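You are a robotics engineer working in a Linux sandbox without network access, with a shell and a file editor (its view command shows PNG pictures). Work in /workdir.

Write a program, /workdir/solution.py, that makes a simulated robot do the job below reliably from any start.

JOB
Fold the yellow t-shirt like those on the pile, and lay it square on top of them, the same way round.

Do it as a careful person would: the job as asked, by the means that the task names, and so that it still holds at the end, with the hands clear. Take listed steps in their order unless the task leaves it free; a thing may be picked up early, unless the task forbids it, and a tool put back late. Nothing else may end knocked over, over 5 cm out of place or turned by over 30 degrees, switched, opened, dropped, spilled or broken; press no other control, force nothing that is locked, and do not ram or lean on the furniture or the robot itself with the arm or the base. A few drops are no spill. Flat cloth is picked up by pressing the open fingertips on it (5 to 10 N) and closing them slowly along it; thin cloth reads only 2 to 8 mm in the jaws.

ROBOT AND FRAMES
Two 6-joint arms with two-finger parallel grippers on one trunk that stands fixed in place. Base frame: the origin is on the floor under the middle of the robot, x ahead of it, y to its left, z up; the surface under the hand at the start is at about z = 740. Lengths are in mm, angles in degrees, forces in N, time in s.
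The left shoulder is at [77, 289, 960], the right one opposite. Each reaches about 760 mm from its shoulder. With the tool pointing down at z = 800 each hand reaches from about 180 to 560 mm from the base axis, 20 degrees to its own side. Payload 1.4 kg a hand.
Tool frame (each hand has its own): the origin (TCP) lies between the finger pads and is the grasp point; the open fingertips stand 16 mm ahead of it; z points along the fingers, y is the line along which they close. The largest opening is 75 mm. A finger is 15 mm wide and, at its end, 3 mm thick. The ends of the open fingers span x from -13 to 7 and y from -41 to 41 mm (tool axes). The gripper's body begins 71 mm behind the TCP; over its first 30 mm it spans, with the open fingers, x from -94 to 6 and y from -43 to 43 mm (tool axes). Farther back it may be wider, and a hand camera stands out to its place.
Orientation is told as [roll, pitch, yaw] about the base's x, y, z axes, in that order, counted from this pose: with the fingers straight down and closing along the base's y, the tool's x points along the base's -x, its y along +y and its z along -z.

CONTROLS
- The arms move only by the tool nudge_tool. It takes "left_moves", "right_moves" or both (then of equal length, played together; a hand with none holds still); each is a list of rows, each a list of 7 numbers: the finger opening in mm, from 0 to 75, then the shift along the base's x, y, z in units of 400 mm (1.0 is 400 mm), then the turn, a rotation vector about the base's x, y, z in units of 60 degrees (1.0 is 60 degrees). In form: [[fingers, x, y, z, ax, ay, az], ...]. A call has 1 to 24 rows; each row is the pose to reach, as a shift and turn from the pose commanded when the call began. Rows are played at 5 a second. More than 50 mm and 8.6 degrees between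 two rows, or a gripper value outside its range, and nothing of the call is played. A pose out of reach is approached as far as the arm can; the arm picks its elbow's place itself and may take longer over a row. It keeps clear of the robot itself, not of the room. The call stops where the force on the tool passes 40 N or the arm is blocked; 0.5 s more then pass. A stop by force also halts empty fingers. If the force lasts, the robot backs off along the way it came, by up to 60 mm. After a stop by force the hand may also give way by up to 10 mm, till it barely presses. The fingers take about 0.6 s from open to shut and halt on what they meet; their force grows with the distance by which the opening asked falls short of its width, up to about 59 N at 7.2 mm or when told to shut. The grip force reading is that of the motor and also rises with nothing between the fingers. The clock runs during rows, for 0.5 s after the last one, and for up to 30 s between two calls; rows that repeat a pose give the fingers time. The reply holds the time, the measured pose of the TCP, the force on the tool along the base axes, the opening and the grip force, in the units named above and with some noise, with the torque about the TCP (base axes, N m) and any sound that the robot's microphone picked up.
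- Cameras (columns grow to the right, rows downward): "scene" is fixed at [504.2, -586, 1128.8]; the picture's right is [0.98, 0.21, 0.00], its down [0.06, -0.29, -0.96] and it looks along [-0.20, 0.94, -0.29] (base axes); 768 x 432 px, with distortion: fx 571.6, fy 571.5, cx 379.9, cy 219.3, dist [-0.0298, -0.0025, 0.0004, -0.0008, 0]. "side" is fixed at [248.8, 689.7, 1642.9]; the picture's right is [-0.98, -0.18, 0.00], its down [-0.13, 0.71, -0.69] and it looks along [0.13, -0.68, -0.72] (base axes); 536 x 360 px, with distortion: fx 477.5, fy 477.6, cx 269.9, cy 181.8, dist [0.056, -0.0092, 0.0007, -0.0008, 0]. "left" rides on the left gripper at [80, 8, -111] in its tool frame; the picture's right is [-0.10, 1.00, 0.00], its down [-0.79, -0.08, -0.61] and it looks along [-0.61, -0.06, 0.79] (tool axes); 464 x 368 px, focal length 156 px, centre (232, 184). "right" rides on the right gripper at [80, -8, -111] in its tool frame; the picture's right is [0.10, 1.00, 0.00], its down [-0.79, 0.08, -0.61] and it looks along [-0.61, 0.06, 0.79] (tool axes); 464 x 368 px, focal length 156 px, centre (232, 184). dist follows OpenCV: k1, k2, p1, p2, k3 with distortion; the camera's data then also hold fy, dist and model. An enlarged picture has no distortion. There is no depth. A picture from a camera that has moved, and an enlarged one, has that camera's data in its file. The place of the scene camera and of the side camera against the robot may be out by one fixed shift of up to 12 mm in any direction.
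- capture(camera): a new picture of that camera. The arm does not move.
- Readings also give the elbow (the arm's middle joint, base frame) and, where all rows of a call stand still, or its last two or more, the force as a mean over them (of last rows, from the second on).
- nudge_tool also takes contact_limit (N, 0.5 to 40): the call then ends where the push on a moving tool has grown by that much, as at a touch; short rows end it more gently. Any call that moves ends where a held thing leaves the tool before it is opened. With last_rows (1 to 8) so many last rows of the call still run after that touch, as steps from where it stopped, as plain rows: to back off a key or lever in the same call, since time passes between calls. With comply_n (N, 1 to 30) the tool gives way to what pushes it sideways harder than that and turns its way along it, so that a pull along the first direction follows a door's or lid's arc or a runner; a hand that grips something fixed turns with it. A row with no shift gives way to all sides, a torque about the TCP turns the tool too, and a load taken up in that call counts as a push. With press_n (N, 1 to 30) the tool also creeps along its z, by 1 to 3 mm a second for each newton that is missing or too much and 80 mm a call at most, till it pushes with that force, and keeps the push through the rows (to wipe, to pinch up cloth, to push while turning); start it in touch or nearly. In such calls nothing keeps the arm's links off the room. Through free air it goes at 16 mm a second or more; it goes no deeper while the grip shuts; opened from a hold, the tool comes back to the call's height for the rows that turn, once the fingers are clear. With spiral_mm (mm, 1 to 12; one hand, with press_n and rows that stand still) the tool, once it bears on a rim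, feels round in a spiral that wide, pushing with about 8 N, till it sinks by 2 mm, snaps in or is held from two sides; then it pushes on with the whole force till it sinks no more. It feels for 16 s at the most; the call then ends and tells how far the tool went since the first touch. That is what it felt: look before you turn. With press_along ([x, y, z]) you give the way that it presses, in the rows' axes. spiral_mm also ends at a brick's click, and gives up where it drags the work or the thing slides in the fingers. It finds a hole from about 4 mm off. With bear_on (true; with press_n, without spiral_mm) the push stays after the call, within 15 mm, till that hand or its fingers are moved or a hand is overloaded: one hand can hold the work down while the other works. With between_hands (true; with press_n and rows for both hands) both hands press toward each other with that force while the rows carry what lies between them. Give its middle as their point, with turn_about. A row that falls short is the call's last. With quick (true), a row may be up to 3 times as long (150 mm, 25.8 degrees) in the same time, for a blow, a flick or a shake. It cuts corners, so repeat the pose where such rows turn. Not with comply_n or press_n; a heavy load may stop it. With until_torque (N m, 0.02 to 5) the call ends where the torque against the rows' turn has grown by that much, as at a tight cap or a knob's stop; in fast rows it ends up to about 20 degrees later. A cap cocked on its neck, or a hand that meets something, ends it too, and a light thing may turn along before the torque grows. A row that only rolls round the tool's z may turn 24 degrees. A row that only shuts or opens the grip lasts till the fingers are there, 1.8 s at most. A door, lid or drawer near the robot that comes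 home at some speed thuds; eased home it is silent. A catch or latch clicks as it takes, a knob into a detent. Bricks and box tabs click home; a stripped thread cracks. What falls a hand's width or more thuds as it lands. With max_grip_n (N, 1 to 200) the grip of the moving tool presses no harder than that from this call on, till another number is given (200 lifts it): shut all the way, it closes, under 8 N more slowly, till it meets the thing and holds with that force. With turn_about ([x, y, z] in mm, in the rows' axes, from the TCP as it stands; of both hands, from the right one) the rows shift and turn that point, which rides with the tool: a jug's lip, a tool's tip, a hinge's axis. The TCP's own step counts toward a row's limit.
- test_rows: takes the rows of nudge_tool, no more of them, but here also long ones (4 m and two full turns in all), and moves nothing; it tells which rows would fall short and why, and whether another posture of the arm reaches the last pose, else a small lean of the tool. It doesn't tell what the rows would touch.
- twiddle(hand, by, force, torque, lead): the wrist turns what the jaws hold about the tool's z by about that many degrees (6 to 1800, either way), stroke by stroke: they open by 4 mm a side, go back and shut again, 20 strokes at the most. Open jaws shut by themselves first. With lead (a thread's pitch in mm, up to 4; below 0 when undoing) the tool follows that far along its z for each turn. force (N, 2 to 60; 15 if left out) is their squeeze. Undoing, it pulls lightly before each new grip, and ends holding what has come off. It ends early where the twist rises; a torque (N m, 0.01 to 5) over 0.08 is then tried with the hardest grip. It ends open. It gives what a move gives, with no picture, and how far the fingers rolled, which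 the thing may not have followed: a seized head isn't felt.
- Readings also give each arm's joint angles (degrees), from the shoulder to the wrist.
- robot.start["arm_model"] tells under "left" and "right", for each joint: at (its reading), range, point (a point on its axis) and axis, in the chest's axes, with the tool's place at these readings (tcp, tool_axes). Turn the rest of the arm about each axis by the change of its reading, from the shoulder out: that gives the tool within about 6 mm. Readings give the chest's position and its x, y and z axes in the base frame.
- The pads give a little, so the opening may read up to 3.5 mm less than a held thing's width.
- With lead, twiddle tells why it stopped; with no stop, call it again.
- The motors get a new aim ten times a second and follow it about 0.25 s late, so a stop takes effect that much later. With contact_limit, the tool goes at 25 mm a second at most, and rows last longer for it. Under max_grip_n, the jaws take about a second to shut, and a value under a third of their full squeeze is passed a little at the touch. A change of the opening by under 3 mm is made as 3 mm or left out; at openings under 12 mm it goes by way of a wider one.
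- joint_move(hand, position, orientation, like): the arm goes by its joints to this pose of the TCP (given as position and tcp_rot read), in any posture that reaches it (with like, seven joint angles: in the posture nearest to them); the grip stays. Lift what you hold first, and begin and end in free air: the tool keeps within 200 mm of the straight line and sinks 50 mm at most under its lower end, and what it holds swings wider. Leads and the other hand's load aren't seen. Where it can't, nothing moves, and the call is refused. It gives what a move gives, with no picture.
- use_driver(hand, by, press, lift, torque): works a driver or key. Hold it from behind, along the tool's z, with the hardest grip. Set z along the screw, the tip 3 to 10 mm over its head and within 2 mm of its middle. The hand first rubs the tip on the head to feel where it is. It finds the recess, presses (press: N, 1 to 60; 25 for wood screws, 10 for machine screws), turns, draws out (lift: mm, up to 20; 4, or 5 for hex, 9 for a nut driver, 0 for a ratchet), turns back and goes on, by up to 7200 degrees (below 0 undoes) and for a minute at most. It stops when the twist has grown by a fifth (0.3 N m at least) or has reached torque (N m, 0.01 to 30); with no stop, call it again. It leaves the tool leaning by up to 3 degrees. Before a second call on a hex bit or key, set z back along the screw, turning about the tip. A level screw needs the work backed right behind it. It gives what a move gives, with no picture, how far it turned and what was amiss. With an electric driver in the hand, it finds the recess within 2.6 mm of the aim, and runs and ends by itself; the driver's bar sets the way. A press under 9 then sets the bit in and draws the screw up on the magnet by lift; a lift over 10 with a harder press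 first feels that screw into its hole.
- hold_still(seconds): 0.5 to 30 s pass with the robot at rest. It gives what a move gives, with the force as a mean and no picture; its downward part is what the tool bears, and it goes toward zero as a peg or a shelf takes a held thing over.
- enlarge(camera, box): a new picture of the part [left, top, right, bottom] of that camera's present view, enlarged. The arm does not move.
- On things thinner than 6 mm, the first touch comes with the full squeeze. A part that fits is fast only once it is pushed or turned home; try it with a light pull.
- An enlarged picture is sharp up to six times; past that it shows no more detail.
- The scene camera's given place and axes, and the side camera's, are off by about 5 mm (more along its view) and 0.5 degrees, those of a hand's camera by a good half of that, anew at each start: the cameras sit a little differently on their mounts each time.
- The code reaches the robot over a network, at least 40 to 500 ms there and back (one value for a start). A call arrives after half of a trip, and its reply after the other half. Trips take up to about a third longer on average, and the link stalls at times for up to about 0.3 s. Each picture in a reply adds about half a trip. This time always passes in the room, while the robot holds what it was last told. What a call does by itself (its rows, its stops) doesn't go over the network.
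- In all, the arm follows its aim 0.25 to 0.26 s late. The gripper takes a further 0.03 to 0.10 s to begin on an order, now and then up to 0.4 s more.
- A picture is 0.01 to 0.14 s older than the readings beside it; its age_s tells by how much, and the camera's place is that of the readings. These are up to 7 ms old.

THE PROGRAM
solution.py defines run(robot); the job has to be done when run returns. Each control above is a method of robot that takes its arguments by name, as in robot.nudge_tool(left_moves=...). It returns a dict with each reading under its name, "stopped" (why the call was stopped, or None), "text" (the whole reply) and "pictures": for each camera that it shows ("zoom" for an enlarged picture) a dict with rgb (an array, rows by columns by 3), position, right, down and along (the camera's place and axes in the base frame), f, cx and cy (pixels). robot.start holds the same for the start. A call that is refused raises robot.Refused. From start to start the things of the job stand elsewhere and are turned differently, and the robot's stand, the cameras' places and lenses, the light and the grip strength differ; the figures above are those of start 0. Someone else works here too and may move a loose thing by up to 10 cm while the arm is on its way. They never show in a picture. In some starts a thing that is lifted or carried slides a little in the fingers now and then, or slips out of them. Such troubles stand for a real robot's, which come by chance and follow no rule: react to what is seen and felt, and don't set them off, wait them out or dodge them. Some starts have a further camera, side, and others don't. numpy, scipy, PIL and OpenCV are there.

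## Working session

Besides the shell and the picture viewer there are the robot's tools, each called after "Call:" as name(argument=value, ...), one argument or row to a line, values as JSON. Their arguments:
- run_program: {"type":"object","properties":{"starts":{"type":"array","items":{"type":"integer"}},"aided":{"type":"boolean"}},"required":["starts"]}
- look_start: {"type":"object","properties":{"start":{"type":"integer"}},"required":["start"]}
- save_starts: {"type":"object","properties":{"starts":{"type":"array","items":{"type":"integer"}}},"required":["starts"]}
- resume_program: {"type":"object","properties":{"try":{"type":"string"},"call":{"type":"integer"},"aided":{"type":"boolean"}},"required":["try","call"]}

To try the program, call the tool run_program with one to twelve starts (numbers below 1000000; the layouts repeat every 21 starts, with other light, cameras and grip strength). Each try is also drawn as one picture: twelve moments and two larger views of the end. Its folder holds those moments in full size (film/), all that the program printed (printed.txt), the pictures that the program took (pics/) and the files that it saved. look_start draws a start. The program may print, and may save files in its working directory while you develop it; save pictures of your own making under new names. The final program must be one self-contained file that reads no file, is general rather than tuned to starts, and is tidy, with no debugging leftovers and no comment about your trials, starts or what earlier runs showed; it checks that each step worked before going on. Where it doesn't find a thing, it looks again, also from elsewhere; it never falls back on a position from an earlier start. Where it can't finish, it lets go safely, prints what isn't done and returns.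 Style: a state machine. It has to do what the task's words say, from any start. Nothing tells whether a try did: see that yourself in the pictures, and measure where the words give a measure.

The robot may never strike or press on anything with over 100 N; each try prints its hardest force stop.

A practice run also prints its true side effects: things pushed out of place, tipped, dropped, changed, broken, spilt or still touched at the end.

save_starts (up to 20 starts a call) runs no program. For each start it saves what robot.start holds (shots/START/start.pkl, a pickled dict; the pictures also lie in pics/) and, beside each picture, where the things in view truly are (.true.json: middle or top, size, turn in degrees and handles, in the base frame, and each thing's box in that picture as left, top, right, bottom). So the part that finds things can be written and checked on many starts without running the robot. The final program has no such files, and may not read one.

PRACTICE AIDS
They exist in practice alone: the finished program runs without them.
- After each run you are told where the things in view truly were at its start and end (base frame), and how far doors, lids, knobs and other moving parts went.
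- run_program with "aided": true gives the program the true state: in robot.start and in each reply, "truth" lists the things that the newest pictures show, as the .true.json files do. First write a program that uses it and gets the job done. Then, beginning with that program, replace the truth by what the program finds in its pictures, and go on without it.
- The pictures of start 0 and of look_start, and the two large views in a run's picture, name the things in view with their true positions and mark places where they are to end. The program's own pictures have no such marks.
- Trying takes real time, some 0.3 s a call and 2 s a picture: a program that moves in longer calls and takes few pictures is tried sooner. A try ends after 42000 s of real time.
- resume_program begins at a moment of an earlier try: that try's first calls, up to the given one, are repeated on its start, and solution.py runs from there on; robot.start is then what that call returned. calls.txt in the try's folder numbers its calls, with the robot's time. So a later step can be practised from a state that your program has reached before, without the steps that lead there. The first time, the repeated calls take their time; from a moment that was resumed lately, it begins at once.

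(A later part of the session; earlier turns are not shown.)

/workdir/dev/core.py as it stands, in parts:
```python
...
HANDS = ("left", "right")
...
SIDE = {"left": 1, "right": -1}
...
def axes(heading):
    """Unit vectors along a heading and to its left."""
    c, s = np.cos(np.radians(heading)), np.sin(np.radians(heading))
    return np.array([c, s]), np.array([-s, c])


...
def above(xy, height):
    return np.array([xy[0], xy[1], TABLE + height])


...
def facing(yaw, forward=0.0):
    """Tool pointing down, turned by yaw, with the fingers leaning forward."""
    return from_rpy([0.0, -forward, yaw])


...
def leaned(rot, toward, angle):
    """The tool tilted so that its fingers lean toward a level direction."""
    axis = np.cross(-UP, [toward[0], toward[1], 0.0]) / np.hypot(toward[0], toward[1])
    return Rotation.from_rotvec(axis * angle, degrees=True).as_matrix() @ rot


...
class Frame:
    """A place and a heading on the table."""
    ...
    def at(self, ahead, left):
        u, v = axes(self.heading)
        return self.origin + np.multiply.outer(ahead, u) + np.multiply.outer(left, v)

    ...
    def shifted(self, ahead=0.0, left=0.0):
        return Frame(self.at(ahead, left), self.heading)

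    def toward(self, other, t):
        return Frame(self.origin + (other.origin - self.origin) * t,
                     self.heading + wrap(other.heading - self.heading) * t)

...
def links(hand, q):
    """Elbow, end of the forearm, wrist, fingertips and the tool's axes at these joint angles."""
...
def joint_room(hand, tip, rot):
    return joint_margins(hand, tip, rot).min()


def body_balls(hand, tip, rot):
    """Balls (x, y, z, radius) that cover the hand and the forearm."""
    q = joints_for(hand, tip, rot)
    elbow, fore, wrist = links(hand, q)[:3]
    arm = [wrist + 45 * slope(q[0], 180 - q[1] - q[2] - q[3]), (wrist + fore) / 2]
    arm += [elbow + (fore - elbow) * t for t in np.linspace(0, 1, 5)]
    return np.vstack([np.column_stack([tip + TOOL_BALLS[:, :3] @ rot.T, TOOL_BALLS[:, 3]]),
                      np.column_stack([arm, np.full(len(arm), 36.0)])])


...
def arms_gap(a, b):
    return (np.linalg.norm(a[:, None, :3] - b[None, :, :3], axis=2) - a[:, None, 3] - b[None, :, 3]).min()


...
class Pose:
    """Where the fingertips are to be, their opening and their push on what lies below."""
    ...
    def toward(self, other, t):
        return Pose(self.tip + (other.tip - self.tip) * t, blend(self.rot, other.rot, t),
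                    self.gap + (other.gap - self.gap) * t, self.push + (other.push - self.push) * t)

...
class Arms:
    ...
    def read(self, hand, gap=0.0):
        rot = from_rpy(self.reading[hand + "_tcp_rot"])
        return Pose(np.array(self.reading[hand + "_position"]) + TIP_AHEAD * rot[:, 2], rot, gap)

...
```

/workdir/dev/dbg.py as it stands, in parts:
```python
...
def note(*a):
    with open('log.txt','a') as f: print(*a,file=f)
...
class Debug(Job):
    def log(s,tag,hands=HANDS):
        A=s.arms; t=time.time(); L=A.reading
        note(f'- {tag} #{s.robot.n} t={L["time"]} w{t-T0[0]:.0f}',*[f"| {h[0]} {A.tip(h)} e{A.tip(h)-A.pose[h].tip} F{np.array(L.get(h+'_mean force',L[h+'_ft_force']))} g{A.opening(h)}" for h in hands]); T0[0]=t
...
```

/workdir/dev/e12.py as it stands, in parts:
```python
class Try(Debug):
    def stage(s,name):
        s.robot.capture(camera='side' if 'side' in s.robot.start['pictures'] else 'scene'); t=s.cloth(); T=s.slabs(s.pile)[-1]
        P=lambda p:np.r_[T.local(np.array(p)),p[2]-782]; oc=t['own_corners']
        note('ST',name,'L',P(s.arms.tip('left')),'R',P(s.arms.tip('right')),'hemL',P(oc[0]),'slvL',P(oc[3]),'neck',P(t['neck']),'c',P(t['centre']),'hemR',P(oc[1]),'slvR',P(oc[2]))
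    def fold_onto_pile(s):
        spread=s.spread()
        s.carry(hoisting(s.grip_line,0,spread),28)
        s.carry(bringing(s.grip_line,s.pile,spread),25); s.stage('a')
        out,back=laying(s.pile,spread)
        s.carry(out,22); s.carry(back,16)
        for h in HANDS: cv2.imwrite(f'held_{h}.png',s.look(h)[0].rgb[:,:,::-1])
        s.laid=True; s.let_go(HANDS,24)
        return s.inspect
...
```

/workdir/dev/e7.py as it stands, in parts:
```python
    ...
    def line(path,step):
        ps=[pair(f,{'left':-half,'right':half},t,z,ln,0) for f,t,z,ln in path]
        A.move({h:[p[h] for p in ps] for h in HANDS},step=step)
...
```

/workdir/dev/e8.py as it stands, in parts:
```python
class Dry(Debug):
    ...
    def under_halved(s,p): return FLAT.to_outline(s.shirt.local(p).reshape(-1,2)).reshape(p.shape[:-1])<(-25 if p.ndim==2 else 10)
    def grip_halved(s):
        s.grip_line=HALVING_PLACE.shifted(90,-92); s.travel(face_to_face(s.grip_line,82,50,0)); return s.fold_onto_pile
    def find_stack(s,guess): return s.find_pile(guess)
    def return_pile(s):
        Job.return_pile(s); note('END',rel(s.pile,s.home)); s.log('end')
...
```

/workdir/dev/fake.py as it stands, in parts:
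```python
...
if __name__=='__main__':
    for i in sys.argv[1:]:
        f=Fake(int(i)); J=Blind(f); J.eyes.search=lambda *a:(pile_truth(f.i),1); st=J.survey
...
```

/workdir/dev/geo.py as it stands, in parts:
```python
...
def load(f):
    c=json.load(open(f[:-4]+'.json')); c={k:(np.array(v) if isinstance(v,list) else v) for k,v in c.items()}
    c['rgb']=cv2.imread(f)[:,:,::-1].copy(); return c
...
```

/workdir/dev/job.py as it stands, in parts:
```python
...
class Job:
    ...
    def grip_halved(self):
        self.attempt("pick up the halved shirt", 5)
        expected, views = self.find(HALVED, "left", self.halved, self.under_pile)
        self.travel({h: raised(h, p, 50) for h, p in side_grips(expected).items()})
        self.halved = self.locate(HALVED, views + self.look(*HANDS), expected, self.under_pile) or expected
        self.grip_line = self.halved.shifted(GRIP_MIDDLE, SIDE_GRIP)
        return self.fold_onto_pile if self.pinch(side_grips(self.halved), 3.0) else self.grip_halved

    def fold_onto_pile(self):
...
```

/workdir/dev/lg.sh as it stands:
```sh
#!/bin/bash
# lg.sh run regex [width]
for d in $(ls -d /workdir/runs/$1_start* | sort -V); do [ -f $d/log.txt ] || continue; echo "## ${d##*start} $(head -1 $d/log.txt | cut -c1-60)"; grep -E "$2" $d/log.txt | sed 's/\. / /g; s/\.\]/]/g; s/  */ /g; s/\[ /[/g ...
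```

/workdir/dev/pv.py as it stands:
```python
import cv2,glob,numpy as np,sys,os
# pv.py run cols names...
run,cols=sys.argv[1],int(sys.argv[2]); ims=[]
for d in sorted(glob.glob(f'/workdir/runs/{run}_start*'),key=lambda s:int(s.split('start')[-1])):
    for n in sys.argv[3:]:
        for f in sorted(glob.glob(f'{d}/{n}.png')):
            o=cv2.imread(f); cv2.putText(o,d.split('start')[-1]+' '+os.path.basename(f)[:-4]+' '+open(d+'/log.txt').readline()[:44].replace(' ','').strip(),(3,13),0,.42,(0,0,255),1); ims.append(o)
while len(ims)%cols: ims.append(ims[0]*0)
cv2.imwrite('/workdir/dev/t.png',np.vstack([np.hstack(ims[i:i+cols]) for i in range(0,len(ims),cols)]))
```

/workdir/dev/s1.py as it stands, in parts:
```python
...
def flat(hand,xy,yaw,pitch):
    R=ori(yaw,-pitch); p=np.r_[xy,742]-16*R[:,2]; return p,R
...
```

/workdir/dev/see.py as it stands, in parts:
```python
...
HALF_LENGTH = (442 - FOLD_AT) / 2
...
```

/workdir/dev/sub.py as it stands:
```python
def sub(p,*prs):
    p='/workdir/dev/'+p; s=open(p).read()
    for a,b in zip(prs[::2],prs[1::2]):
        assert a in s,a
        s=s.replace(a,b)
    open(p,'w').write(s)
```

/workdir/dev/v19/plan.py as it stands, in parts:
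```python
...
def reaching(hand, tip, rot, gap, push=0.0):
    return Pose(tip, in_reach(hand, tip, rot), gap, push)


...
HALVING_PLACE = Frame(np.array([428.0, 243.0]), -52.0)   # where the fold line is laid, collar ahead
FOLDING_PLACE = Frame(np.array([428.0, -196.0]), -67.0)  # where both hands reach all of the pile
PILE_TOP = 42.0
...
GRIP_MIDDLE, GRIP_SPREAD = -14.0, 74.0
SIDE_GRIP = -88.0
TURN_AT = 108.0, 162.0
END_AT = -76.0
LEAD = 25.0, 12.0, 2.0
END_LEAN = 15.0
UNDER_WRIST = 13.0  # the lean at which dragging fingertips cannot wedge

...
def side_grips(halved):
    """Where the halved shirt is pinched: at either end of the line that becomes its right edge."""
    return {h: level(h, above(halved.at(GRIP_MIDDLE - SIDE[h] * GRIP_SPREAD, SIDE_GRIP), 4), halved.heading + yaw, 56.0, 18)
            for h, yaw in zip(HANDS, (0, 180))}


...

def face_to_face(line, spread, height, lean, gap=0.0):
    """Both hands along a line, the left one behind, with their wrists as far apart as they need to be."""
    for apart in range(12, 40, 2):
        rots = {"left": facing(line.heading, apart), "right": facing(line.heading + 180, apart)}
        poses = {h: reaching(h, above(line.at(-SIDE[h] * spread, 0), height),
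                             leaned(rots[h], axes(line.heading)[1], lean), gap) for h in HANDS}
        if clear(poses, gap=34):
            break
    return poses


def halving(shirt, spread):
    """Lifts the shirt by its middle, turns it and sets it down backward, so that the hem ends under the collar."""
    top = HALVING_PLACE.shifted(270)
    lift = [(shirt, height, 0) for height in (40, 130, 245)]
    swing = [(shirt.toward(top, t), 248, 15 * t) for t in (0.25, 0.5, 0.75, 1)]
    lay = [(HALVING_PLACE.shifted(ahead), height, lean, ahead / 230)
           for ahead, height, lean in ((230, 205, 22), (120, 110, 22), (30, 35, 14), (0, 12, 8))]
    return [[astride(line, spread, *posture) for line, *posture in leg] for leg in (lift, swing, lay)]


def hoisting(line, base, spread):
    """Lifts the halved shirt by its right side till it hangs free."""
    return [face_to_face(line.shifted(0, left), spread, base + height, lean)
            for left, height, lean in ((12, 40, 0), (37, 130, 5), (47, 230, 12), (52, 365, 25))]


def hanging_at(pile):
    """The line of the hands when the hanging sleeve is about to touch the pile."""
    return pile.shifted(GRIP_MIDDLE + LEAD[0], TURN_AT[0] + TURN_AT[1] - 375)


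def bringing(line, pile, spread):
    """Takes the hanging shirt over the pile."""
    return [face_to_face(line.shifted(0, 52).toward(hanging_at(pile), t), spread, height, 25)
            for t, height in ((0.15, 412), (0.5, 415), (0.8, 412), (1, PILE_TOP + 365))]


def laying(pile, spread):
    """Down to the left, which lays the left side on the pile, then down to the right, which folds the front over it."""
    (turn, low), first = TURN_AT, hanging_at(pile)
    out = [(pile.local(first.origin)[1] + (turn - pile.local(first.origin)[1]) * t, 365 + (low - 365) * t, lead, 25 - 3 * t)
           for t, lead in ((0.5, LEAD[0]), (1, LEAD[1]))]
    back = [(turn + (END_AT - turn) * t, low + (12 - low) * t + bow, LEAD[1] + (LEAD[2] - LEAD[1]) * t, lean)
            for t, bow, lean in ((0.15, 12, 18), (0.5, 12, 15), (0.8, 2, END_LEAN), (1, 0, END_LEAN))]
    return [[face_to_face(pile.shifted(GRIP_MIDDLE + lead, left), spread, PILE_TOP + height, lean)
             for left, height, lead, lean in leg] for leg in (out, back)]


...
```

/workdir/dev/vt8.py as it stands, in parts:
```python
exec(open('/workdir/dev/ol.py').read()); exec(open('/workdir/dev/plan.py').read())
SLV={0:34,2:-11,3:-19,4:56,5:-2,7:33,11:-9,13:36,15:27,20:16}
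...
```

```bash
cd /workdir; mkdir -p dev/v22; cp dev/{core,see,plan,job,dbg,e12}.py dev/v22/; cat > dev/ed.py <<'E'
exec(open('/workdir/dev/sub.py').read())
s=open('/workdir/dev/plan.py').read()
a=s.index('def face_to_face'); b=s.index('def halving')
sub('plan.py',s[a:b],'''def face_to_face(line, spread, height, lean):
    """Both hands along a line, the left one behind; it rolls about the line for reach, which leaves the cloth flat."""
    def pose(hand, angle):
        rot = leaned(facing(line.heading + 90 - SIDE[hand] * 90, APART[hand]), axes(line.heading)[1], angle)
        return above(line.at(-SIDE[hand] * spread, 0), height), rot

    roll = next((angle for angle in np.arange(lean, MOST_ROLL, 3) if joint_room("left", *pose("left", angle)) > 5), MOST_ROLL)
    return {"left": reaching("left", *pose("left", roll), 0.0), "right": reaching("right", *pose("right", lean), 0.0)}


''',
'halved.heading + yaw, 56.0, 18)','halved.heading + yaw, 56.0, APART[h])',
'UNDER_WRIST = 13.0','APART = {"left": 35.0, "right": 18.0}\nMOST_ROLL = 62.0\nHANG = 335.0\nUNDER_WRIST = 13.0',
'(52, 365, 25)','(52, HANG + 20, 25)',
'TURN_AT[0] + TURN_AT[1] - 375','TURN_AT[0] + TURN_AT[1] - 6 - HANG',
'((0.15, 412), (0.5, 415), (0.8, 412), (1, PILE_TOP + 365))','zip((0.15, 0.5, 0.8, 1), PILE_TOP + HANG + np.array([0, 8, 8, 0]))',
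'365 + (low - 365) * t','HANG + (low - HANG) * t',
'LEAD = 25.0, 12.0, 2.0','LEAD = 25.0, 18.0, 8.0','END_AT = -76.0','END_AT = -81.0','TURN_AT = 108.0, 162.0','TURN_AT = 104.0, 162.0')
E
python3 dev/ed.py; cat > dev/r2.py <<'E'
for f in ('core','see','plan'): exec(open(f'/workdir/dev/{f}.py').read())
def lean(p,line):
    u,v=axes(line.heading); B=np.array([[*u,0],[*v,0],[0,0,1]]); R=B@p.rot; z,y=R[:,2],R[:,1]
    return round(np.degrees(np.arcsin(z[0]))),round(np.degrees(np.arctan2(z[1],-z[2]))), round(np.degrees(np.arcsin(y[0])))
def show(n,st,F):
    B=[body_balls(h,p.tip,p.rot) for h,p in st.items()]
    print(n,[lean(p,F) for p in st.values()],[round(joint_room(h,p.tip,p.rot)) for h,p in st.items()],round(arms_gap(*B)),round(min(map(crossbar_gap,B))))
H=HALVING_PLACE.shifted(HALF_LENGTH-8); L=H.shifted(GRIP_MIDDLE,SIDE_GRIP)
show('grip',side_grips(H),H)
for st in hoisting(L,0,76): show('hoist',st,H)
P=Frame(np.array([418.,-203]),-62)
for st,t in zip(bringing(L,P,76),(.15,.5,.8,1)): show('bring',st,H.toward(P,t))
for leg in laying(P,76):
    for st in leg: show('lay',st,P)
E
python3 dev/r2.py
```

```text
grip [(35, 0, 0), (-33, 11, -16)] [31, 6] 90 89
hoist [(35, 0, 0), (-19, 10, 0)] [34, 6] 70 97
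hoist [(35, 5, 0), (-19, 21, 0)] [44, 9] 70 129
hoist [(35, 12, 0), (-19, 32, -1)] [51, 9] 70 195
hoist [(35, 25, 0), (-19, 49, -1)] [33, 11] 69 292
bring [(35, 25, 0), (-18, 43, 0)] [28, 7] 68 301
bring [(35, 25, 0), (-17, 31, 0)] [19, 6] 65 304
bring [(35, 55, 0), (-15, 34, -4)] [8, 6] 59 279
bring [(40, 71, -11), (-11, 38, -19)] [9, 6] 48 233
lay [(35, 39, 0), (-18, 23, -10)] [7, 7] 63 233
lay [(35, 22, 0), (-18, 22, -3)] [19, 6] 65 241
lay [(35, 18, 0), (-18, 18, -4)] [22, 6] 65 218
lay [(35, 15, 0), (-18, 15, -7)] [35, 6] 64 143
lay [(35, 15, 0), (-18, 15, -11)] [42, 7] 64 76
lay [(35, 15, 0), (-18, 15, -15)] [44, 7] 64 39
```

```bash
cd /workdir; sed -i 's/"right": 18.0}/"right": 15.0}/; s/MOST_ROLL = 62.0/MOST_ROLL = 70.0/' dev/plan.py; python3 dev/r2.py | tail -9
cat >> dev/dbg.py <<'E'
def keep(s,name):
    d={k:v for k,v in s.__dict__.items() if k not in ('robot','arms','eyes')}
    pickle.dump((s.robot.n,{k:(('F',v.origin,v.heading) if isinstance(v,Frame) else v) for k,v in d.items() if k!='trail'},s.eyes.errors,s.eyes.certainty,[{h:tuple(p.__dict__.values()) for h,p in q.items()} for q in (s.arms.pose,s.arms.sent)],s.arms.lead,s.robot.truth),open(name+'.pkl','wb')); note('KEEP',name,s.robot.n)
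def restore(s,f):
    s.robot.n,d,s.eyes.errors,s.eyes.certainty,ps,s.arms.lead,s.robot.truth=pickle.load(open(f,'rb'))
    s.__dict__.update({k:(Frame(*v[1:]) if isinstance(v,tuple) and v[0]=='F' else v) for k,v in d.items()})
    s.arms.pose,s.arms.sent=[{h:Pose(*p) for h,p in q.items()} for q in ps]; s.arms.offsets=dict(zip(HANDS,s.eyes.errors[:,:6]))
E
python3 - <<'E'
exec(open('/workdir/dev/sub.py').read())
sub('e12.py','    def fold_onto_pile(s):\n','    def grip_halved(s):\n        keep(s,"halved"); return Debug.grip_halved(s)\n    def fold_onto_pile(s):\n',"if 'side' in s.robot.start['pictures'] else 'scene')",")")
sub('fake.py','for i in sys.argv[1:]:','for i in sys.argv[1:]:')
E
dev/mk.sh dev/core.py dev/see.py dev/plan.py dev/job.py dev/dbg.py dev/e12.py; python3 dev/fake.py 0 7 11
```

```text
bring [(35, 25, 0), (-14, 31, 0)] [19, 8] 59 304
bring [(35, 55, 0), (-13, 32, -2)] [8, 6] 55 279
bring [(37, 74, -6), (-9, 36, -16)] [7, 7] 39 241
lay [(35, 39, 0), (-15, 24, -8)] [7, 6] 58 233
lay [(35, 22, 0), (-15, 22, -1)] [19, 6] 60 241
lay [(35, 18, 0), (-15, 18, -2)] [22, 6] 59 218
lay [(35, 15, 0), (-15, 15, -5)] [35, 6] 58 143
lay [(35, 15, 0), (-15, 15, -9)] [42, 7] 58 76
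lay [(35, 15, 0), (-15, 15, -13)] [44, 7] 58 39
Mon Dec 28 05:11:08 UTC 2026
0 136 [ 3.  4. 24. 51.]; 7 99 [ 3.  4. 24. 43.]; 11 152 [ 4.  3. 25. 51.]; 
```

Call:
run_program(
  starts=[5,11,4,20,15,0,2,3],
  aided=true,
)

```text
start 5: the program ran to its end; ended at 137 s after 55 calls; force stops 0; side effects: tee pile was pushed out of place; picture: runs/023_start5/film.png
truly, at the start (base frame, mm): yellow t-shirt middle [492.0, 46.0, 742.0], its own corners (two of the hem, then the upper outer ends) [[278.0, 235.0, 742.0], [245.0, -96.0, 742.0], [581.0, -216.0, 743.0], [631.0, 286.0, 743.0]], the middle of its top edge [694.0, 26.0, 742.0], 100% lying open; folded yellow t-shirt middle [551.0, -382.0, 771.0], turned -108.0 degrees; folded yellow t-shirt middle [550.0, -377.0, 750.0], turned -110.0 degrees
truly, at the end (base frame, mm): yellow t-shirt middle [417.0, -199.0, 800.0], its own corners (two of the hem, then the upper outer ends) [[438.0, -286.0, 783.0], [384.0, -279.0, 787.0], [449.0, -203.0, 821.0], [410.0, -209.0, 782.0]], the middle of its top edge [465.0, -293.0, 801.0], 24% lying open; folded yellow t-shirt middle [418.0, -208.0, 771.0], turned -151.0 degrees; folded yellow t-shirt middle [417.0, -205.0, 750.0], turned -154.0 degrees

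start 11: the program ran to its end; ended at 156 s after 63 calls; force stops 0; side effects: tee pile was pushed out of place; picture: runs/023_start11/film.png
truly, at the start (base frame, mm): yellow t-shirt middle [507.0, 160.0, 742.0], its own corners (two of the hem, then the upper outer ends) [[230.0, 227.0, 742.0], [355.0, -81.0, 742.0], [708.0, -31.0, 742.0], [518.0, 437.0, 742.0]], the middle of its top edge [695.0, 236.0, 742.0], 100% lying open; folded yellow t-shirt middle [539.0, -257.0, 771.0], turned -78.0 degrees; folded yellow t-shirt middle [538.0, -248.0, 750.0], turned -81.0 degrees
truly, at the end (base frame, mm): yellow t-shirt middle [417.0, -211.0, 797.0], its own corners (two of the hem, then the upper outer ends) [[463.0, -299.0, 783.0], [412.0, -325.0, 782.0], [449.0, -213.0, 802.0], [393.0, -244.0, 783.0]], the middle of its top edge [463.0, -308.0, 791.0], 25% lying open; folded yellow t-shirt middle [412.0, -200.0, 771.0], turned -151.0 degrees; folded yellow t-shirt middle [411.0, -196.0, 750.0], turned -152.0 degrees

start 4: the program ran to its end; ended at 163 s after 78 calls; force stops 0; side effects: tee pile was pushed out of place; picture: runs/023_start4/film.png
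truly, at the start (base frame, mm): yellow t-shirt middle [501.0, 123.0, 742.0], its own corners (two of the hem, then the upper outer ends) [[299.0, 324.0, 742.0], [246.0, -5.0, 742.0], [575.0, -144.0, 743.0], [654.0, 354.0, 743.0]], the middle of its top edge [701.0, 91.0, 742.0], 100% lying open; folded yellow t-shirt middle [365.0, -300.0, 771.0], turned -57.0 degrees; folded yellow t-shirt middle [360.0, -301.0, 750.0], turned -59.0 degrees
truly, at the end (base frame, mm): yellow t-shirt middle [348.0, -226.0, 803.0], its own corners (two of the hem, then the upper outer ends) [[345.0, -299.0, 744.0], [346.0, -325.0, 773.0], [310.0, -226.0, 787.0], [371.0, -208.0, 783.0]], the middle of its top edge [388.0, -322.0, 804.0], 17% lying open; folded yellow t-shirt middle [411.0, -202.0, 771.0], turned -152.0 degrees; folded yellow t-shirt middle [410.0, -197.0, 750.0], turned -154.0 degrees
Not done: grip halved (could not find the halved shirt)
Not done: return pile (could not find the pile)

start 20: the program ran to its end; ended at 144 s after 55 calls; force stops 0; side effects: tee pile was pushed out of place; picture: runs/023_start20/film.png
truly, at the start (base frame, mm): yellow t-shirt middle [463.0, -2.0, 742.0], its own corners (two of the hem, then the upper outer ends) [[190.0, 80.0, 742.0], [298.0, -235.0, 742.0], [654.0, -203.0, 743.0], [488.0, 273.0, 743.0]], the middle of its top edge [655.0, 64.0, 742.0], 100% lying open; folded yellow t-shirt middle [444.0, -389.0, 771.0], turned -95.0 degrees; folded yellow t-shirt middle [442.0, -390.0, 750.0], turned -97.0 degrees
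truly, at the end (base frame, mm): yellow t-shirt middle [422.0, -212.0, 798.0], its own corners (two of the hem, then the upper outer ends) [[460.0, -298.0, 783.0], [434.0, -333.0, 784.0], [468.0, -213.0, 809.0], [399.0, -237.0, 783.0]], the middle of its top edge [471.0, -305.0, 792.0], 25% lying open; folded yellow t-shirt middle [423.0, -211.0, 771.0], turned -151.0 degrees; folded yellow t-shirt middle [421.0, -208.0, 750.0], turned -154.0 degrees

start 15: the program ran to its end; ended at 136 s after 56 calls; force stops 0; side effects: tee pile was pushed out of place; picture: runs/023_start15/film.png
truly, at the start (base frame, mm): yellow t-shirt middle [515.0, -30.0, 742.0], its own corners (two of the hem, then the upper outer ends) [[267.0, 111.0, 742.0], [303.0, -220.0, 742.0], [656.0, -268.0, 743.0], [602.0, 234.0, 743.0]], the middle of its top edge [717.0, -8.0, 742.0], 100% lying open; folded yellow t-shirt middle [484.0, -490.0, 771.0], turned -69.0 degrees; folded yellow t-shirt middle [482.0, -487.0, 750.0], turned -71.0 degrees
truly, at the end (base frame, mm): yellow t-shirt middle [418.0, -197.0, 796.0], its own corners (two of the hem, then the upper outer ends) [[436.0, -283.0, 783.0], [427.0, -323.0, 783.0], [448.0, -192.0, 791.0], [365.0, -212.0, 783.0]], the middle of its top edge [478.0, -284.0, 790.0], 27% lying open; folded yellow t-shirt middle [424.0, -207.0, 771.0], turned -150.0 degrees; folded yellow t-shirt middle [423.0, -203.0, 750.0], turned -152.0 degrees

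start 0: the program ran to its end; ended at 298 s after 120 calls; force stops 0; side effects: none; picture: runs/023_start0/film.png
truly, at the start (base frame, mm): yellow t-shirt middle [469.0, 71.0, 742.0], its own corners (two of the hem, then the upper outer ends) [[229.0, 225.0, 742.0], [247.0, -107.0, 742.0], [597.0, -175.0, 743.0], [571.0, 329.0, 743.0]], the middle of its top edge [672.0, 82.0, 742.0], 100% lying open; folded yellow t-shirt middle [460.0, -406.0, 771.0], turned -65.0 degrees; folded yellow t-shirt middle [457.0, -405.0, 750.0], turned -67.0 degrees
truly, at the end (base frame, mm): yellow t-shirt middle [539.0, -573.0, 760.0], its own corners (two of the hem, then the upper outer ends) [[517.0, -614.0, 736.0], [478.0, -621.0, 718.0], [465.0, -637.0, 711.0], [569.0, -611.0, 671.0]], the middle of its top edge [556.0, -612.0, 778.0], 18% lying open; folded yellow t-shirt middle [463.0, -425.0, 771.0], turned -70.0 degrees; folded yellow t-shirt middle [483.0, -406.0, 750.0], turned -95.0 degrees
Not done: grip halved (could not find the halved shirt)
Not done: return pile (could not find the pile)

start 2: the program ran to its end; ended at 135 s after 55 calls; force stops 0; side effects: tee pile was pushed out of place; picture: runs/023_start2/film.png
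truly, at the start (base frame, mm): yellow t-shirt middle [509.0, 69.0, 742.0], its own corners (two of the hem, then the upper outer ends) [[323.0, 285.0, 742.0], [245.0, -38.0, 742.0], [562.0, -203.0, 743.0], [679.0, 288.0, 743.0]], the middle of its top edge [706.0, 22.0, 742.0], 100% lying open; folded yellow t-shirt middle [335.0, -360.0, 771.0], turned -66.0 degrees; folded yellow t-shirt middle [332.0, -359.0, 750.0], turned -68.0 degrees
truly, at the end (base frame, mm): yellow t-shirt middle [416.0, -209.0, 798.0], its own corners (two of the hem, then the upper outer ends) [[450.0, -303.0, 783.0], [411.0, -305.0, 783.0], [464.0, -205.0, 806.0], [382.0, -248.0, 785.0]], the middle of its top edge [462.0, -297.0, 794.0], 24% lying open; folded yellow t-shirt middle [412.0, -206.0, 771.0], turned -149.0 degrees; folded yellow t-shirt middle [410.0, -202.0, 750.0], turned -151.0 degrees

start 3: the program ran to its end; ended at 125 s after 55 calls; force stops 0; side effects: tee pile was pushed out of place; picture: runs/023_start3/film.png
truly, at the start (base frame, mm): yellow t-shirt middle [546.0, 49.0, 742.0], its own corners (two of the hem, then the upper outer ends) [[313.0, 213.0, 742.0], [317.0, -120.0, 742.0], [664.0, -202.0, 743.0], [658.0, 302.0, 743.0]], the middle of its top edge [749.0, 51.0, 742.0], 100% lying open; folded yellow t-shirt middle [378.0, -323.0, 771.0], turned -71.0 degrees; folded yellow t-shirt middle [376.0, -317.0, 750.0], turned -74.0 degrees
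truly, at the end (base frame, mm): yellow t-shirt middle [415.0, -216.0, 797.0], its own corners (two of the hem, then the upper outer ends) [[471.0, -302.0, 782.0], [423.0, -299.0, 791.0], [462.0, -204.0, 805.0], [403.0, -240.0, 782.0]], the middle of its top edge [443.0, -317.0, 793.0], 27% lying open; folded yellow t-shirt middle [409.0, -206.0, 771.0], turned -149.0 degrees; folded yellow t-shirt middle [407.0, -202.0, 750.0], turned -151.0 degrees
```

```bash
cd /workdir; dev/lg.sh 023 '^(ST|ON|TROUBLE|STOP|FAILED|- pinched)' 250 | awk '!/pinched/ || ++n[FILENAME]>0' | grep -v "pinched #1[0-9] " | sed 's/ t=[0-9.]* w[0-9]*//' ; python3 dev/pv.py 023 3 fold
```

```text
## 0 0
- pinched #50 | l [377 173 749] e[3 -1 1] F[-2 1 6] g4.4 | r [463 65 745] e[-2 3 7] F[0 -1 5] g4.4
ST a L [-60 -78 330] R [85 -77 333] hemL [91 -74 79] slvL [10 -22 25] neck [110 -65 265] c [10 -62 230] hemR [116 -106 297] slvR [42 -102 202]
STOP 54 ['right hand out of reach, approached as far as the arm can: row 1 (row 1: the arm would meet the other arm; short by 18.0 mm and 2.0 degrees)', "left joints allow a turn about the tool's z of: [80.0, -160.0]", "right joints allow a turn abou
TROUBLE fold_onto_pile Halted('a pose was out of reach') ['run:772', 'fold_onto_pile:1087', 'carry:893', 'move:278', 'play:305']
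STOP 55 ['left hand out of reach, approached as far as the arm can: row 2 (row 2: the arm would meet the other arm; short by 13.0 mm and 1.0 degrees)', "left joints allow a turn about the tool's z of: [70.0, -160.0]", "right joints allow a turn about
STOP 60 ['left hand out of reach, approached as far as the arm can: row 2 (row 2: joint 4 at its end (1 is at the shoulder); short by 5.0 mm and 2.0 degrees)', "left joints allow a turn about the tool's z of: [10.0, -90.0]"] ('left', [463.5, 163.4, 1
TROUBLE grip_halved Halted('a pose was out of reach') ['run:772', 'grip_halved:1081', 'f:1062', 'grip_halved:960', 'find:818', 'travel:852', 'move:278', 'play:305']
TROUBLE grip_halved Unfinished('could not find the halved shirt') ['run:772', 'grip_halved:1081', 'f:1062', 'grip_halved:960', 'find:823']
STOP 69 ['right hand out of reach, approached as far as the arm can: row 7 (row 7: joint 4 at its end (1 is at the shoulder); short by 13.0 mm and 1.0 degrees)', "left joints allow a turn about the tool's z of: [110.0, -130.0]", "right joints allow a
TROUBLE return_pile Halted('a pose was out of reach') ['run:772', 'f:1062', 'return_pile:984', 'find_pile:826', 'find:818', 'travel:852', 'move:278', 'play:305']
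TROUBLE return_pile Unfinished('could not find the pile') ['run:772', 'f:1062', 'return_pile:984', 'find_pile:826', 'find:823']
## 2 2
- pinched #42 | l [372 163 749] e[4 -2 2] F[-3 2 6] g7.6 | r [455 60 746] e[-4 1 -1] F[-6 -4 4] g7.2
ST a L [-57 -71 321] R [83 -74 335] hemL [106 -86 80] slvL [40 -37 19] neck [114 -73 268] c [18 -61 225] hemR [90 -88 300] slvR [42 -81 199]
ON pile err (1 3 -0) stack (9 3 -2) print (19 16 -1) 0.90 over 6 own [103 -17 84 -52 26 45 21 -47] cor [99 -93 108 92 -93 62 -91 -70] neck [104 -4] c [5 2] 798.0 top 827.0
## 3 3
- pinched #42 | l [371 177 748] e[2 -1 -1] F[-2 1 5] g5.5 | r [460 68 745] e[1 1 -0] F[-9 -6 4] g6.2
ST a L [-63 -74 325] R [86 -77 332] hemL [123 -91 95] slvL [54 -37 29] neck [122 -75 280] c [22 -68 231] hemR [98 -80 284] slvR [33 -105 194]
ON pile err (1 2 1) stack (11 -2 -2) print (22 -10 -9) 0.91 over 14 own [114 4 87 -36 26 46 26 -23] cor [106 -97 117 86 -76 71 -86 -86] neck [113 -28] c [12 -0] 797.0 top 829.0
## 4 4
- pinched #58 | l [370 160 749] e[4 -0 1] F[-1 3 5] g6.3 | r [458 51 745] e[3 -0 -0] F[-4 -2 2] g6.5
STOP 60 ['left hand out of reach, approached as far as the arm can: row 18 (row 18: the arm would meet the other arm; short by 12.0 mm and 3.0 degrees)', "left joints allow a turn about the tool's z of: [80.0, -150.0]", "right joints allow a turn abo
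TROUBLE fold_onto_pile Halted('a pose was out of reach') ['run:772', 'fold_onto_pile:1085', 'carry:893', 'move:278', 'play:305']
STOP 61 ['left hand out of reach, approached as far as the arm can: row 1 (row 1: the arm would meet the other arm; short by 8.0 mm and 3.0 degrees)', 'right hand out of reach, approached as far as the arm can: row 1 (row 1: the arm would meet the ot
TROUBLE grip_halved Unfinished('could not find the halved shirt') ['run:772', 'grip_halved:1081', 'f:1062', 'grip_halved:960', 'find:823']
TROUBLE return_pile Unfinished('could not find the pile') ['run:772', 'f:1062', 'return_pile:984', 'find_pile:826', 'find:823']
## 5 5
- pinched #42 | l [372 165 748] e[4 -1 -0] F[-3 2 5] g4.6 | r [462 53 743] e[5 3 -2] F[-4 -3 3] g7.0
ST a L [-64 -70 328] R [85 -70 333] hemL [72 -85 65] slvL [4 1 29] neck [101 -63 260] c [-3 -54 228] hemR [64 -72 316] slvR [19 -78 201]
ON pile err (-1 6 -0) stack (-0 6 -2) print (1 9 -7) 0.75 over 4 own [78 -20 46 -64 11 30 -3 -7] cor [74 -90 114 51 -107 64 -105 -76] neck [97 -0] c [-8 3] 800.0 top 837.0
## 11 11
- pinched #50 | l [368 173 749] e[-2 -3 0] F[-4 0 7] g4.9 | r [456 68 743] e[-1 3 -1] F[2 -1 6] g4.9
ST a L [-55 -73 331] R [87 -74 332] hemL [98 -84 87] slvL [23 -41 23] neck [122 -75 268] c [15 -66 234] hemR [124 -102 300] slvR [38 -96 208]
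ON pile err (4 5 0) stack (16 4 -1) print (33 13 -4) 0.80 over 18 own [111 -3 109 -61 29 26 29 -38] cor [97 -95 120 91 -80 68 -89 -74] neck [119 -8] c [12 -1] 797.0 top 826.0
## 15 15
- pinched #43 | l [375 170 747] e[4 -0 -3] F[-2 2 5] g4.8 | r [456 61 743] e[3 2 -4] F[1 -2 3] g6.1
ST a L [-57 -78 325] R [84 -79 333] hemL [83 -102 78] slvL [-11 -64 18] neck [102 -79 255] c [3 -71 229] hemR [105 -101 296] slvR [17 -85 203]
ON pile err (2 -1 -1) stack (7 -3 -0) print (1 18 4) 0.81 over 6 own [72 -28 102 -55 -1 28 -25 -54] cor [102 -84 96 80 -114 83 -101 -72] neck [94 8] c [-12 -0] 796.0 top 821.0
## 20 20
- pinched #42 | l [378 167 748] e[3 -0 -2] F[-3 2 5] g8.2 | r [459 59 744] e[-1 2 -4] F[4 1 4] g5.6
ST a L [-63 -78 326] R [82 -77 333] hemL [93 -88 84] slvL [12 -41 19] neck [108 -75 261] c [8 -65 230] hemR [119 -97 293] slvR [30 -91 202]
ON pile err (-1 -1 -0) stack (4 -2 -2) print (14 5 -2) 0.87 over 4 own [94 -10 112 -50 24 38 11 -34] cor [101 -96 111 77 -94 64 -101 -80] neck [105 -4] c [0 -1] 798.0 top 833.0
```

View /workdir/dev/t.png

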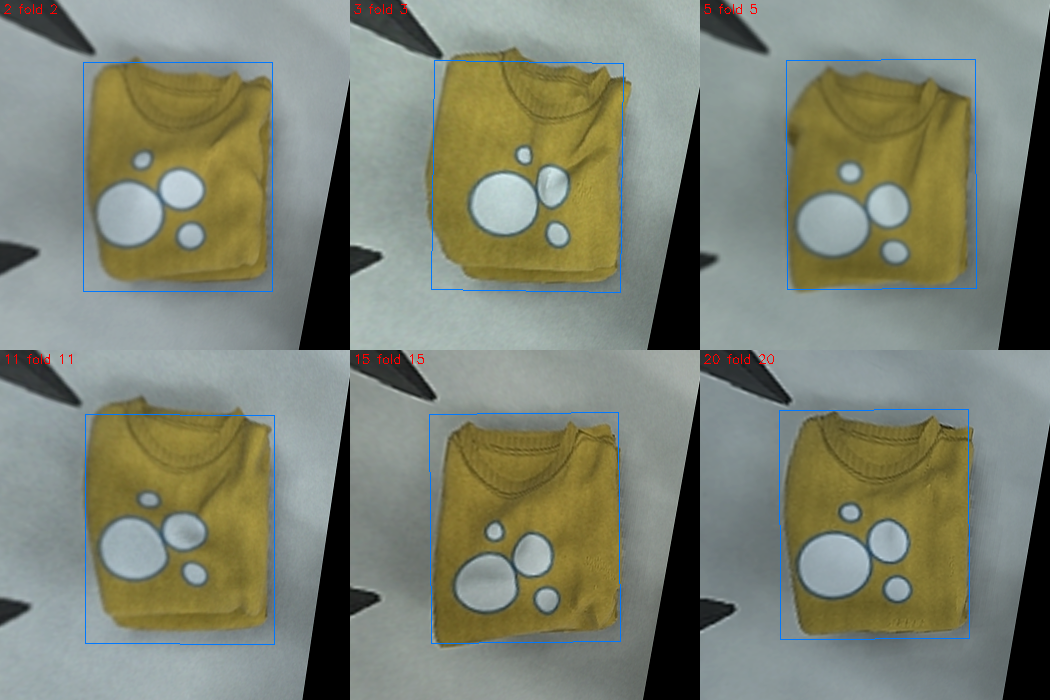

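```bash
cd /workdir; grep -h "STOP" runs/023_start0/log.txt runs/023_start4/log.txt | grep "other arm" | sed 's/.*turn about the tool.s z of: [^]]*]"]//' | cut -c1-330; cat > dev/r3.py <<'E'
import re
for f in ('core','see','plan'): exec(open(f'/workdir/dev/{f}.py').read())
for s in (0,4):
  for l in open(f'/workdir/runs/023_start{s}/log.txt'):
    if l.startswith('STOP') and 'other arm' in l:
        m=re.findall(r"\('(left|right)', (\[.*?\]), (\[.*?\]), (\[.*?\])\)",l); B=[]
        for h,p,f,q in m:
            q=np.array(eval(q)); print(h,p,q)
E
python3 dev/r3.py; sed -n 1,46p dev/kin.py | head -30
```

```text
 ('left', [322.1, -182.4, 1106.5], [2.0, -12.9, 1.8], [79.0, 43.3, 0.0, 51.0, 28.2, 158.3, -39.6]) ('right', [394.7, -314.6, 1116.0], [-1.6, -1.6, 0.5], [-8.4, -1.4, 0.0, 78.0, 83.4, 64.3, -107.6]) 12
 ('left', [314.3, -185.6, 1113.7], [0.9, 4.7, -4.6], [79.8, 43.2, 0.0, 49.4, 29.9, 158.1, -39.5]) ('right', [398.4, -318.0, 1119.5], [5.1, -1.8, 5.3], [-8.5, -2.1, 0.0, 78.5, 81.5, 65.0, -106.4]) 24
 ('left', [295.0, -170.1, 1125.9], [0.8, 11.7, -5.9], [81.0, 37.0, 0.0, 51.9, 39.8, 152.5, -33.3]) ('right', [381.2, -317.0, 1127.4], [4.3, 0.4, 4.9], [-11.5, -4.7, 0.0, 79.5, 84.6, 60.1, -111.7]) 18
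STOP 61 ['left hand out of reach, approached as far as the arm can: row 1 (row 1: the arm would meet the other arm; short by 8.0 mm and 3.0 degrees)', 'right hand out of reach, approached as far as the arm can: row 1 (row 1: the arm would meet the other arm; short by 9.0 mm and 1.0 degrees)', "left joints allow a turn about the 
left [322.1, -182.4, 1106.5] [ 79.   43.3   0.   51.   28.2 158.3 -39.6]
right [394.7, -314.6, 1116.0] [  -8.4   -1.4    0.    78.    83.4   64.3 -107.6]
left [314.3, -185.6, 1113.7] [ 79.8  43.2   0.   49.4  29.9 158.1 -39.5]
right [398.4, -318.0, 1119.5] [  -8.5   -2.1    0.    78.5   81.5   65.  -106.4]
left [295.0, -170.1, 1125.9] [ 81.   37.    0.   51.9  39.8 152.5 -33.3]
right [381.2, -317.0, 1127.4] [ -11.5   -4.7    0.    79.5   84.6   60.1 -111.7]
left [296.2, -170.6, 1129.4] [ 81.   36.9   0.   52.1  38.4 153.  -34.1]
right [381.2, -315.5, 1127.5] [ -11.5   -4.6    0.    79.5   84.7   59.7 -111.7]
def ik(hand,p,R):
    """joint angles (6) and the elbow's bend, or None"""
    sg=1 if hand=='left' else -1
    W=np.asarray(p,float)-166.3*R[:,2]-44*R[:,0]-np.array([60,300*sg,960.])
    az=np.arctan2(W[1],W[0]); rad=np.array([np.cos(az),np.sin(az),0]); t=np.array([-rad[1],rad[0],0])
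    z=R[:,2]; beta=np.arcsin(np.clip(z@t,-1,1)); down=np.arctan2(-z[2],z@rad)
    n=rad*np.cos(down)+np.array([0,0,-np.sin(down)])
    r=W@rad-74*np.cos(down)-20; h=W[2]+74*np.sin(down)
    c=(r*r+h*h-264**2-252.2**2)/(2*264*252.2)
    if abs(c)>1: return None
    bend=np.arccos(c); el=np.arctan2(h,r)+np.arctan2(252.2*np.sin(bend),264+252.2*np.cos(bend))
    q2=90-np.degrees(el); q4=np.degrees(bend)+13.75; q5=np.degrees(down)+90-q2-q4
    fwd=np.cross(n,t); 
    if fwd@(rad*np.sin(down)+np.array([0,0,np.cos(down)]))<0: fwd=-fwd
    side=np.cross(fwd,z)
    roll=np.degrees(np.arctan2(-R[:,0]@side,-R[:,0]@fwd))
    return np.array([np.degrees(az),q2,q4,q5,np.degrees(beta),roll])
def margin(hand,p,R):
    q=ik(hand,p,R)
    if q is None: return -99.
    return min(118-q[1],q[1]+88,q[2]-13.75-20,175-q[2],88-abs(q[3]),88-abs(q[4]),118-abs(q[5]))
TOOL_BALLS=np.array([[0,25,0,12],[0,-25,0,12],[88,0,-121,22],[45,0,-120,12],[-44,0,-130,34],[-44,0,-170,34]]+[[x,y,-86,19] for x in(-78,-44,-10) for y in(-27,27)]+[[-25,y,-50,20] for y in(-22,22)],float)
def balls(hand,p,R):
    sg=1 if hand=='left' else -1
    B=np.c_[np.asarray(p)+TOOL_BALLS[:,:3]@R.T,TOOL_BALLS[:,3]]
    q=ik(hand,p,R)
    if q is None: return B
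    az,q2,q4,q5=np.radians(q[:4]); rad=np.array([np.cos(az),np.sin(az),0]); up=np.array([0,0,1.])
    dirn=lambda a: rad*np.cos(a)+up*np.sin(a)
    S=np.array([60,300*sg,960.])+20*rad; E=S+264*dirn(np.pi/2-q2); P5=E+252.2*dirn(np.pi/2-q2-q4+np.radians(13.75))
```

```bash
cd /workdir; cat > dev/r3.py <<'E'
for f in ('core','see','plan'): exec(open(f'/workdir/dev/{f}.py').read())
np.set_printoptions(precision=0,suppress=True)
D=[(([79,43.3,51,28.2,158.3,-39.6],[322.1,-182.4,1106.5]),([-8.4,-1.4,78,83.4,64.3,-107.6],[394.7,-314.6,1116.0])),(([81,37,51.9,39.8,152.5,-33.3],[295,-170,1125.9]),([-11.5,-4.7,79.5,84.6,60.1,-111.7],[381.2,-317,1127.4]))]
for d in D:
    B=[]
    for h,(r,p) in zip(HANDS,d):
        best=min(([a*r[0],r[1],r[2],r[3],b*(r[4]-90),c*r[5]] for a in(1,-1) for b in (1,-1) for c in (1,-1)),key=lambda q:np.linalg.norm(links(h,np.array(q))[3]-16*links(h,np.array(q))[4][:,2]-p))
        L=links(h,np.array(best)); print(h,best,L[3]-16*L[4][:,2]-p,*L[:3]); B.append(body_balls(h,L[3],L[4]))
    a,b=B; G=np.linalg.norm(a[:,None,:3]-b[None,:,:3],axis=2)-a[:,None,3]-b[None,:,3]
    for k in np.argsort(G.ravel())[:5]: i,j=np.unravel_index(k,G.shape); print(i,j,round(G[i,j]),a[i],b[j])
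E
python3 dev/r3.py
```

```text
left [-79, 43.3, 51, 28.2, 68.30000000000001, -39.6] [-0. -0. -0.] [  98.  103. 1152.] [ 146. -142. 1194.] [ 158. -203. 1154.]
right [-8.4, -1.4, 78, 83.4, 25.700000000000003, 107.6] [-0. -0.  0.] [  73. -302. 1224.] [ 295. -335. 1339.] [ 320. -338. 1269.]
14 17 37 [ 162. -227. 1192.   36.] [ 129. -310. 1253.   36.]
14 16 49 [ 162. -227. 1192.   36.] [  73. -302. 1224.   36.]
9 9 53 [ 240. -237. 1174.   19.] [ 316. -281. 1199.   19.]
14 18 58 [ 162. -227. 1192.   36.] [ 184. -318. 1281.   36.]
6 9 71 [ 277. -193. 1145.   20.] [ 316. -281. 1199.   19.]
left [-81, 37, 51.9, 39.8, 62.5, -33.3] [ 0.  0. -0.] [  88.  123. 1171.] [ 126. -117. 1235.] [ 135. -174. 1189.]
right [-11.5, -4.7, 79.5, 84.6, 29.9, 111.7] [0. 0. 0.] [  58. -300. 1223.] [ 275. -344. 1345.] [ 300. -349. 1276.]
14 17 44 [ 140. -202. 1224.   36.] [ 112. -311. 1254.   36.]
14 16 55 [ 140. -202. 1224.   36.] [  58. -300. 1223.   36.]
14 18 64 [ 140. -202. 1224.   36.] [ 167. -322. 1284.   36.]
9 9 72 [ 216. -216. 1202.   19.] [ 298. -288. 1208.   19.]
5 16 79 [ 132. -174. 1190.   34.] [  58. -300. 1223.   36.]
```

```bash
cd /workdir; cat > dev/ed.py <<'E'
exec(open('/workdir/dev/sub.py').read())
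sub('core.py','np.column_stack([arm, np.full(len(arm), 36.0)])','np.column_stack([arm, [36, 36, 55, 52, 45, 38, 36]])')
sub('plan.py','MOST_ROLL = 70.0','MOST_ROLL = 52.0','LEAD = 25.0, 18.0, 8.0','LEAD = 15.0, 9.0, 4.0','{"left": 35.0,','{"left": 36.0,')
E
python3 dev/ed.py; python3 dev/r3.py | cut -c1-60 | grep -v "^[lr]" | sed -n '1p;6p'; cat >> dev/r2.py <<'E'
w=[]
for dx,dy,dh in [(x,y,h) for x,y in ((22,0),(-22,0),(0,22),(0,-22),(-16,-16),(-16,16)) for h in (-9,9)]:
    P=Frame(FOLDING_PLACE.origin+[dx,dy],FOLDING_PLACE.heading+dh); S=bringing(L,P,76)+sum(laying(P,76),[]); g=[]
    for a,b in zip(S,S[1:]):
        for t in (0,.33,.66):
            st={h:a[h].toward(b[h],t) for h in HANDS}; st={h:reaching(h,p.tip,p.rot,0) for h,p in st.items()}; B=[body_balls(h,p.tip,p.rot) for h,p in st.items()]; g.append((arms_gap(*B),min(map(crossbar_gap,B))))
    print((dx,dy,dh),np.min(g,0).round(),np.argmin(g,0)//3,lean(S[3]['left'],P),end='; ')
E
python3 dev/r2.py | tail -10
```

```text
14 17 21 [ 162. -227. 1192.   36.] [ 129. -310. 1253.   52.]
14 17 28 [ 140. -202. 1224.   36.] [ 112. -311. 1254.   52.]
bring [(36, 25, 0), (-14, 31, 0)] [22, 8] 62 299
bring [(36, 46, 0), (-13, 32, -1)] [5, 6] 61 277
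bring [(43, 60, -9), (-10, 35, -15)] [9, 5] 49 240
lay [(36, 27, 0), (-15, 24, -7)] [6, 6] 61 239
lay [(36, 22, 0), (-15, 22, 0)] [25, 6] 62 236
lay [(36, 18, 0), (-15, 18, -1)] [27, 6] 62 213
lay [(36, 15, 0), (-15, 15, -4)] [39, 6] 61 139
lay [(36, 15, 0), (-15, 15, -9)] [46, 7] 60 73
lay [(36, 15, 0), (-15, 15, -12)] [47, 7] 60 37
(22, 0, -9) [ 62. 123.] [2 8] (36, 43, 0); (22, 0, 9) [47. 69.] [3 8] (45, 63, -13); (-22, 0, -9) [61. 80.] [2 8] (36, 40, 0); (-22, 0, 9) [39. 25.] [3 8] (45, 62, -12); (0, 22, -9) [ 62. 102.] [2 8] (36, 34, 0); (0, 22, 9) [50. 47.] [3 8] (42, 58, -8); (0, -22, -9) [ 61. 102.] [3 8] (36, 49, 0); (0, -22, 9) [34. 47.] [3 8] (46, 66, -15); (-16, -16, -9) [61. 86.] [2 8] (36, 46, 0); (-16, -16, 9) [35. 31.] [3 8] (47, 65, -15); (-16, 16, -9) [62. 86.] [2 8] (36, 34, 0); (-16, 16, 9) [47. 31.] [3 8] (43, 59, -9); 
```

```bash
cd /workdir; sed -i 's/np.array(\[428.0, -196.0\]), -67.0)/np.array([430.0, -194.0]), -70.0)/' dev/plan.py; dev/mk.sh dev/core.py dev/see.py dev/plan.py dev/job.py dev/dbg.py dev/e12.py; (python3 dev/fake.py 0 1 2 3 4 5 6 7 8 9 10 > /tmp/a.txt 2>&1 &  python3 dev/fake.py 11 12 13 14 15 16 17 18 19 20 > /tmp/b.txt 2>&1; wait); cat /tmp/a.txt /tmp/b.txt | cut -c1-600
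```

```text
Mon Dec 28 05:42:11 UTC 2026
0 139 [ 3.  3. 24. 51.]; 1 154 [ 3.  3. 24. 51.]; 
!!! 2 [  7.  16.  16. 444.] [ 330.  328. 1006.] [ 253. -292.  768.] 
2 131 [ 4.  3. 16. 51.]; 3 128 [ 3.  2. 23. 51.]; 4 127 [ 3.  3. 22. 51.]; 5 138 [ 3.  3. 24. 51.]; 6 116 [ 3.  3. 23. 51.]; 7 99 [ 3.  3. 24. 54.]; 8 133 [ 3.  3. 23. 51.]; 9 131 [ 3.  3. 24. 51.]; 10 125 [ 2.  3. 28. 55.]; 11 170 [ 4.  3. 25. 51.]; 12 130 [ 3.  3. 27. 51.]; 13 118 [ 4.  3. 25. 51.]; 14 133 [ 3.  3. 24. 51.]; 15 126 [ 3.  4. 24. 55.]; 16 112 [ 4.  3. 24. 51.]; 17 119 [ 4.  2. 25. 51.]; 18 122 [ 3.  3. 24. 53.]; 19 140 [ 3.  3. 24. 51.]; 20 119 [ 4.  3. 24. 48.]; 
```

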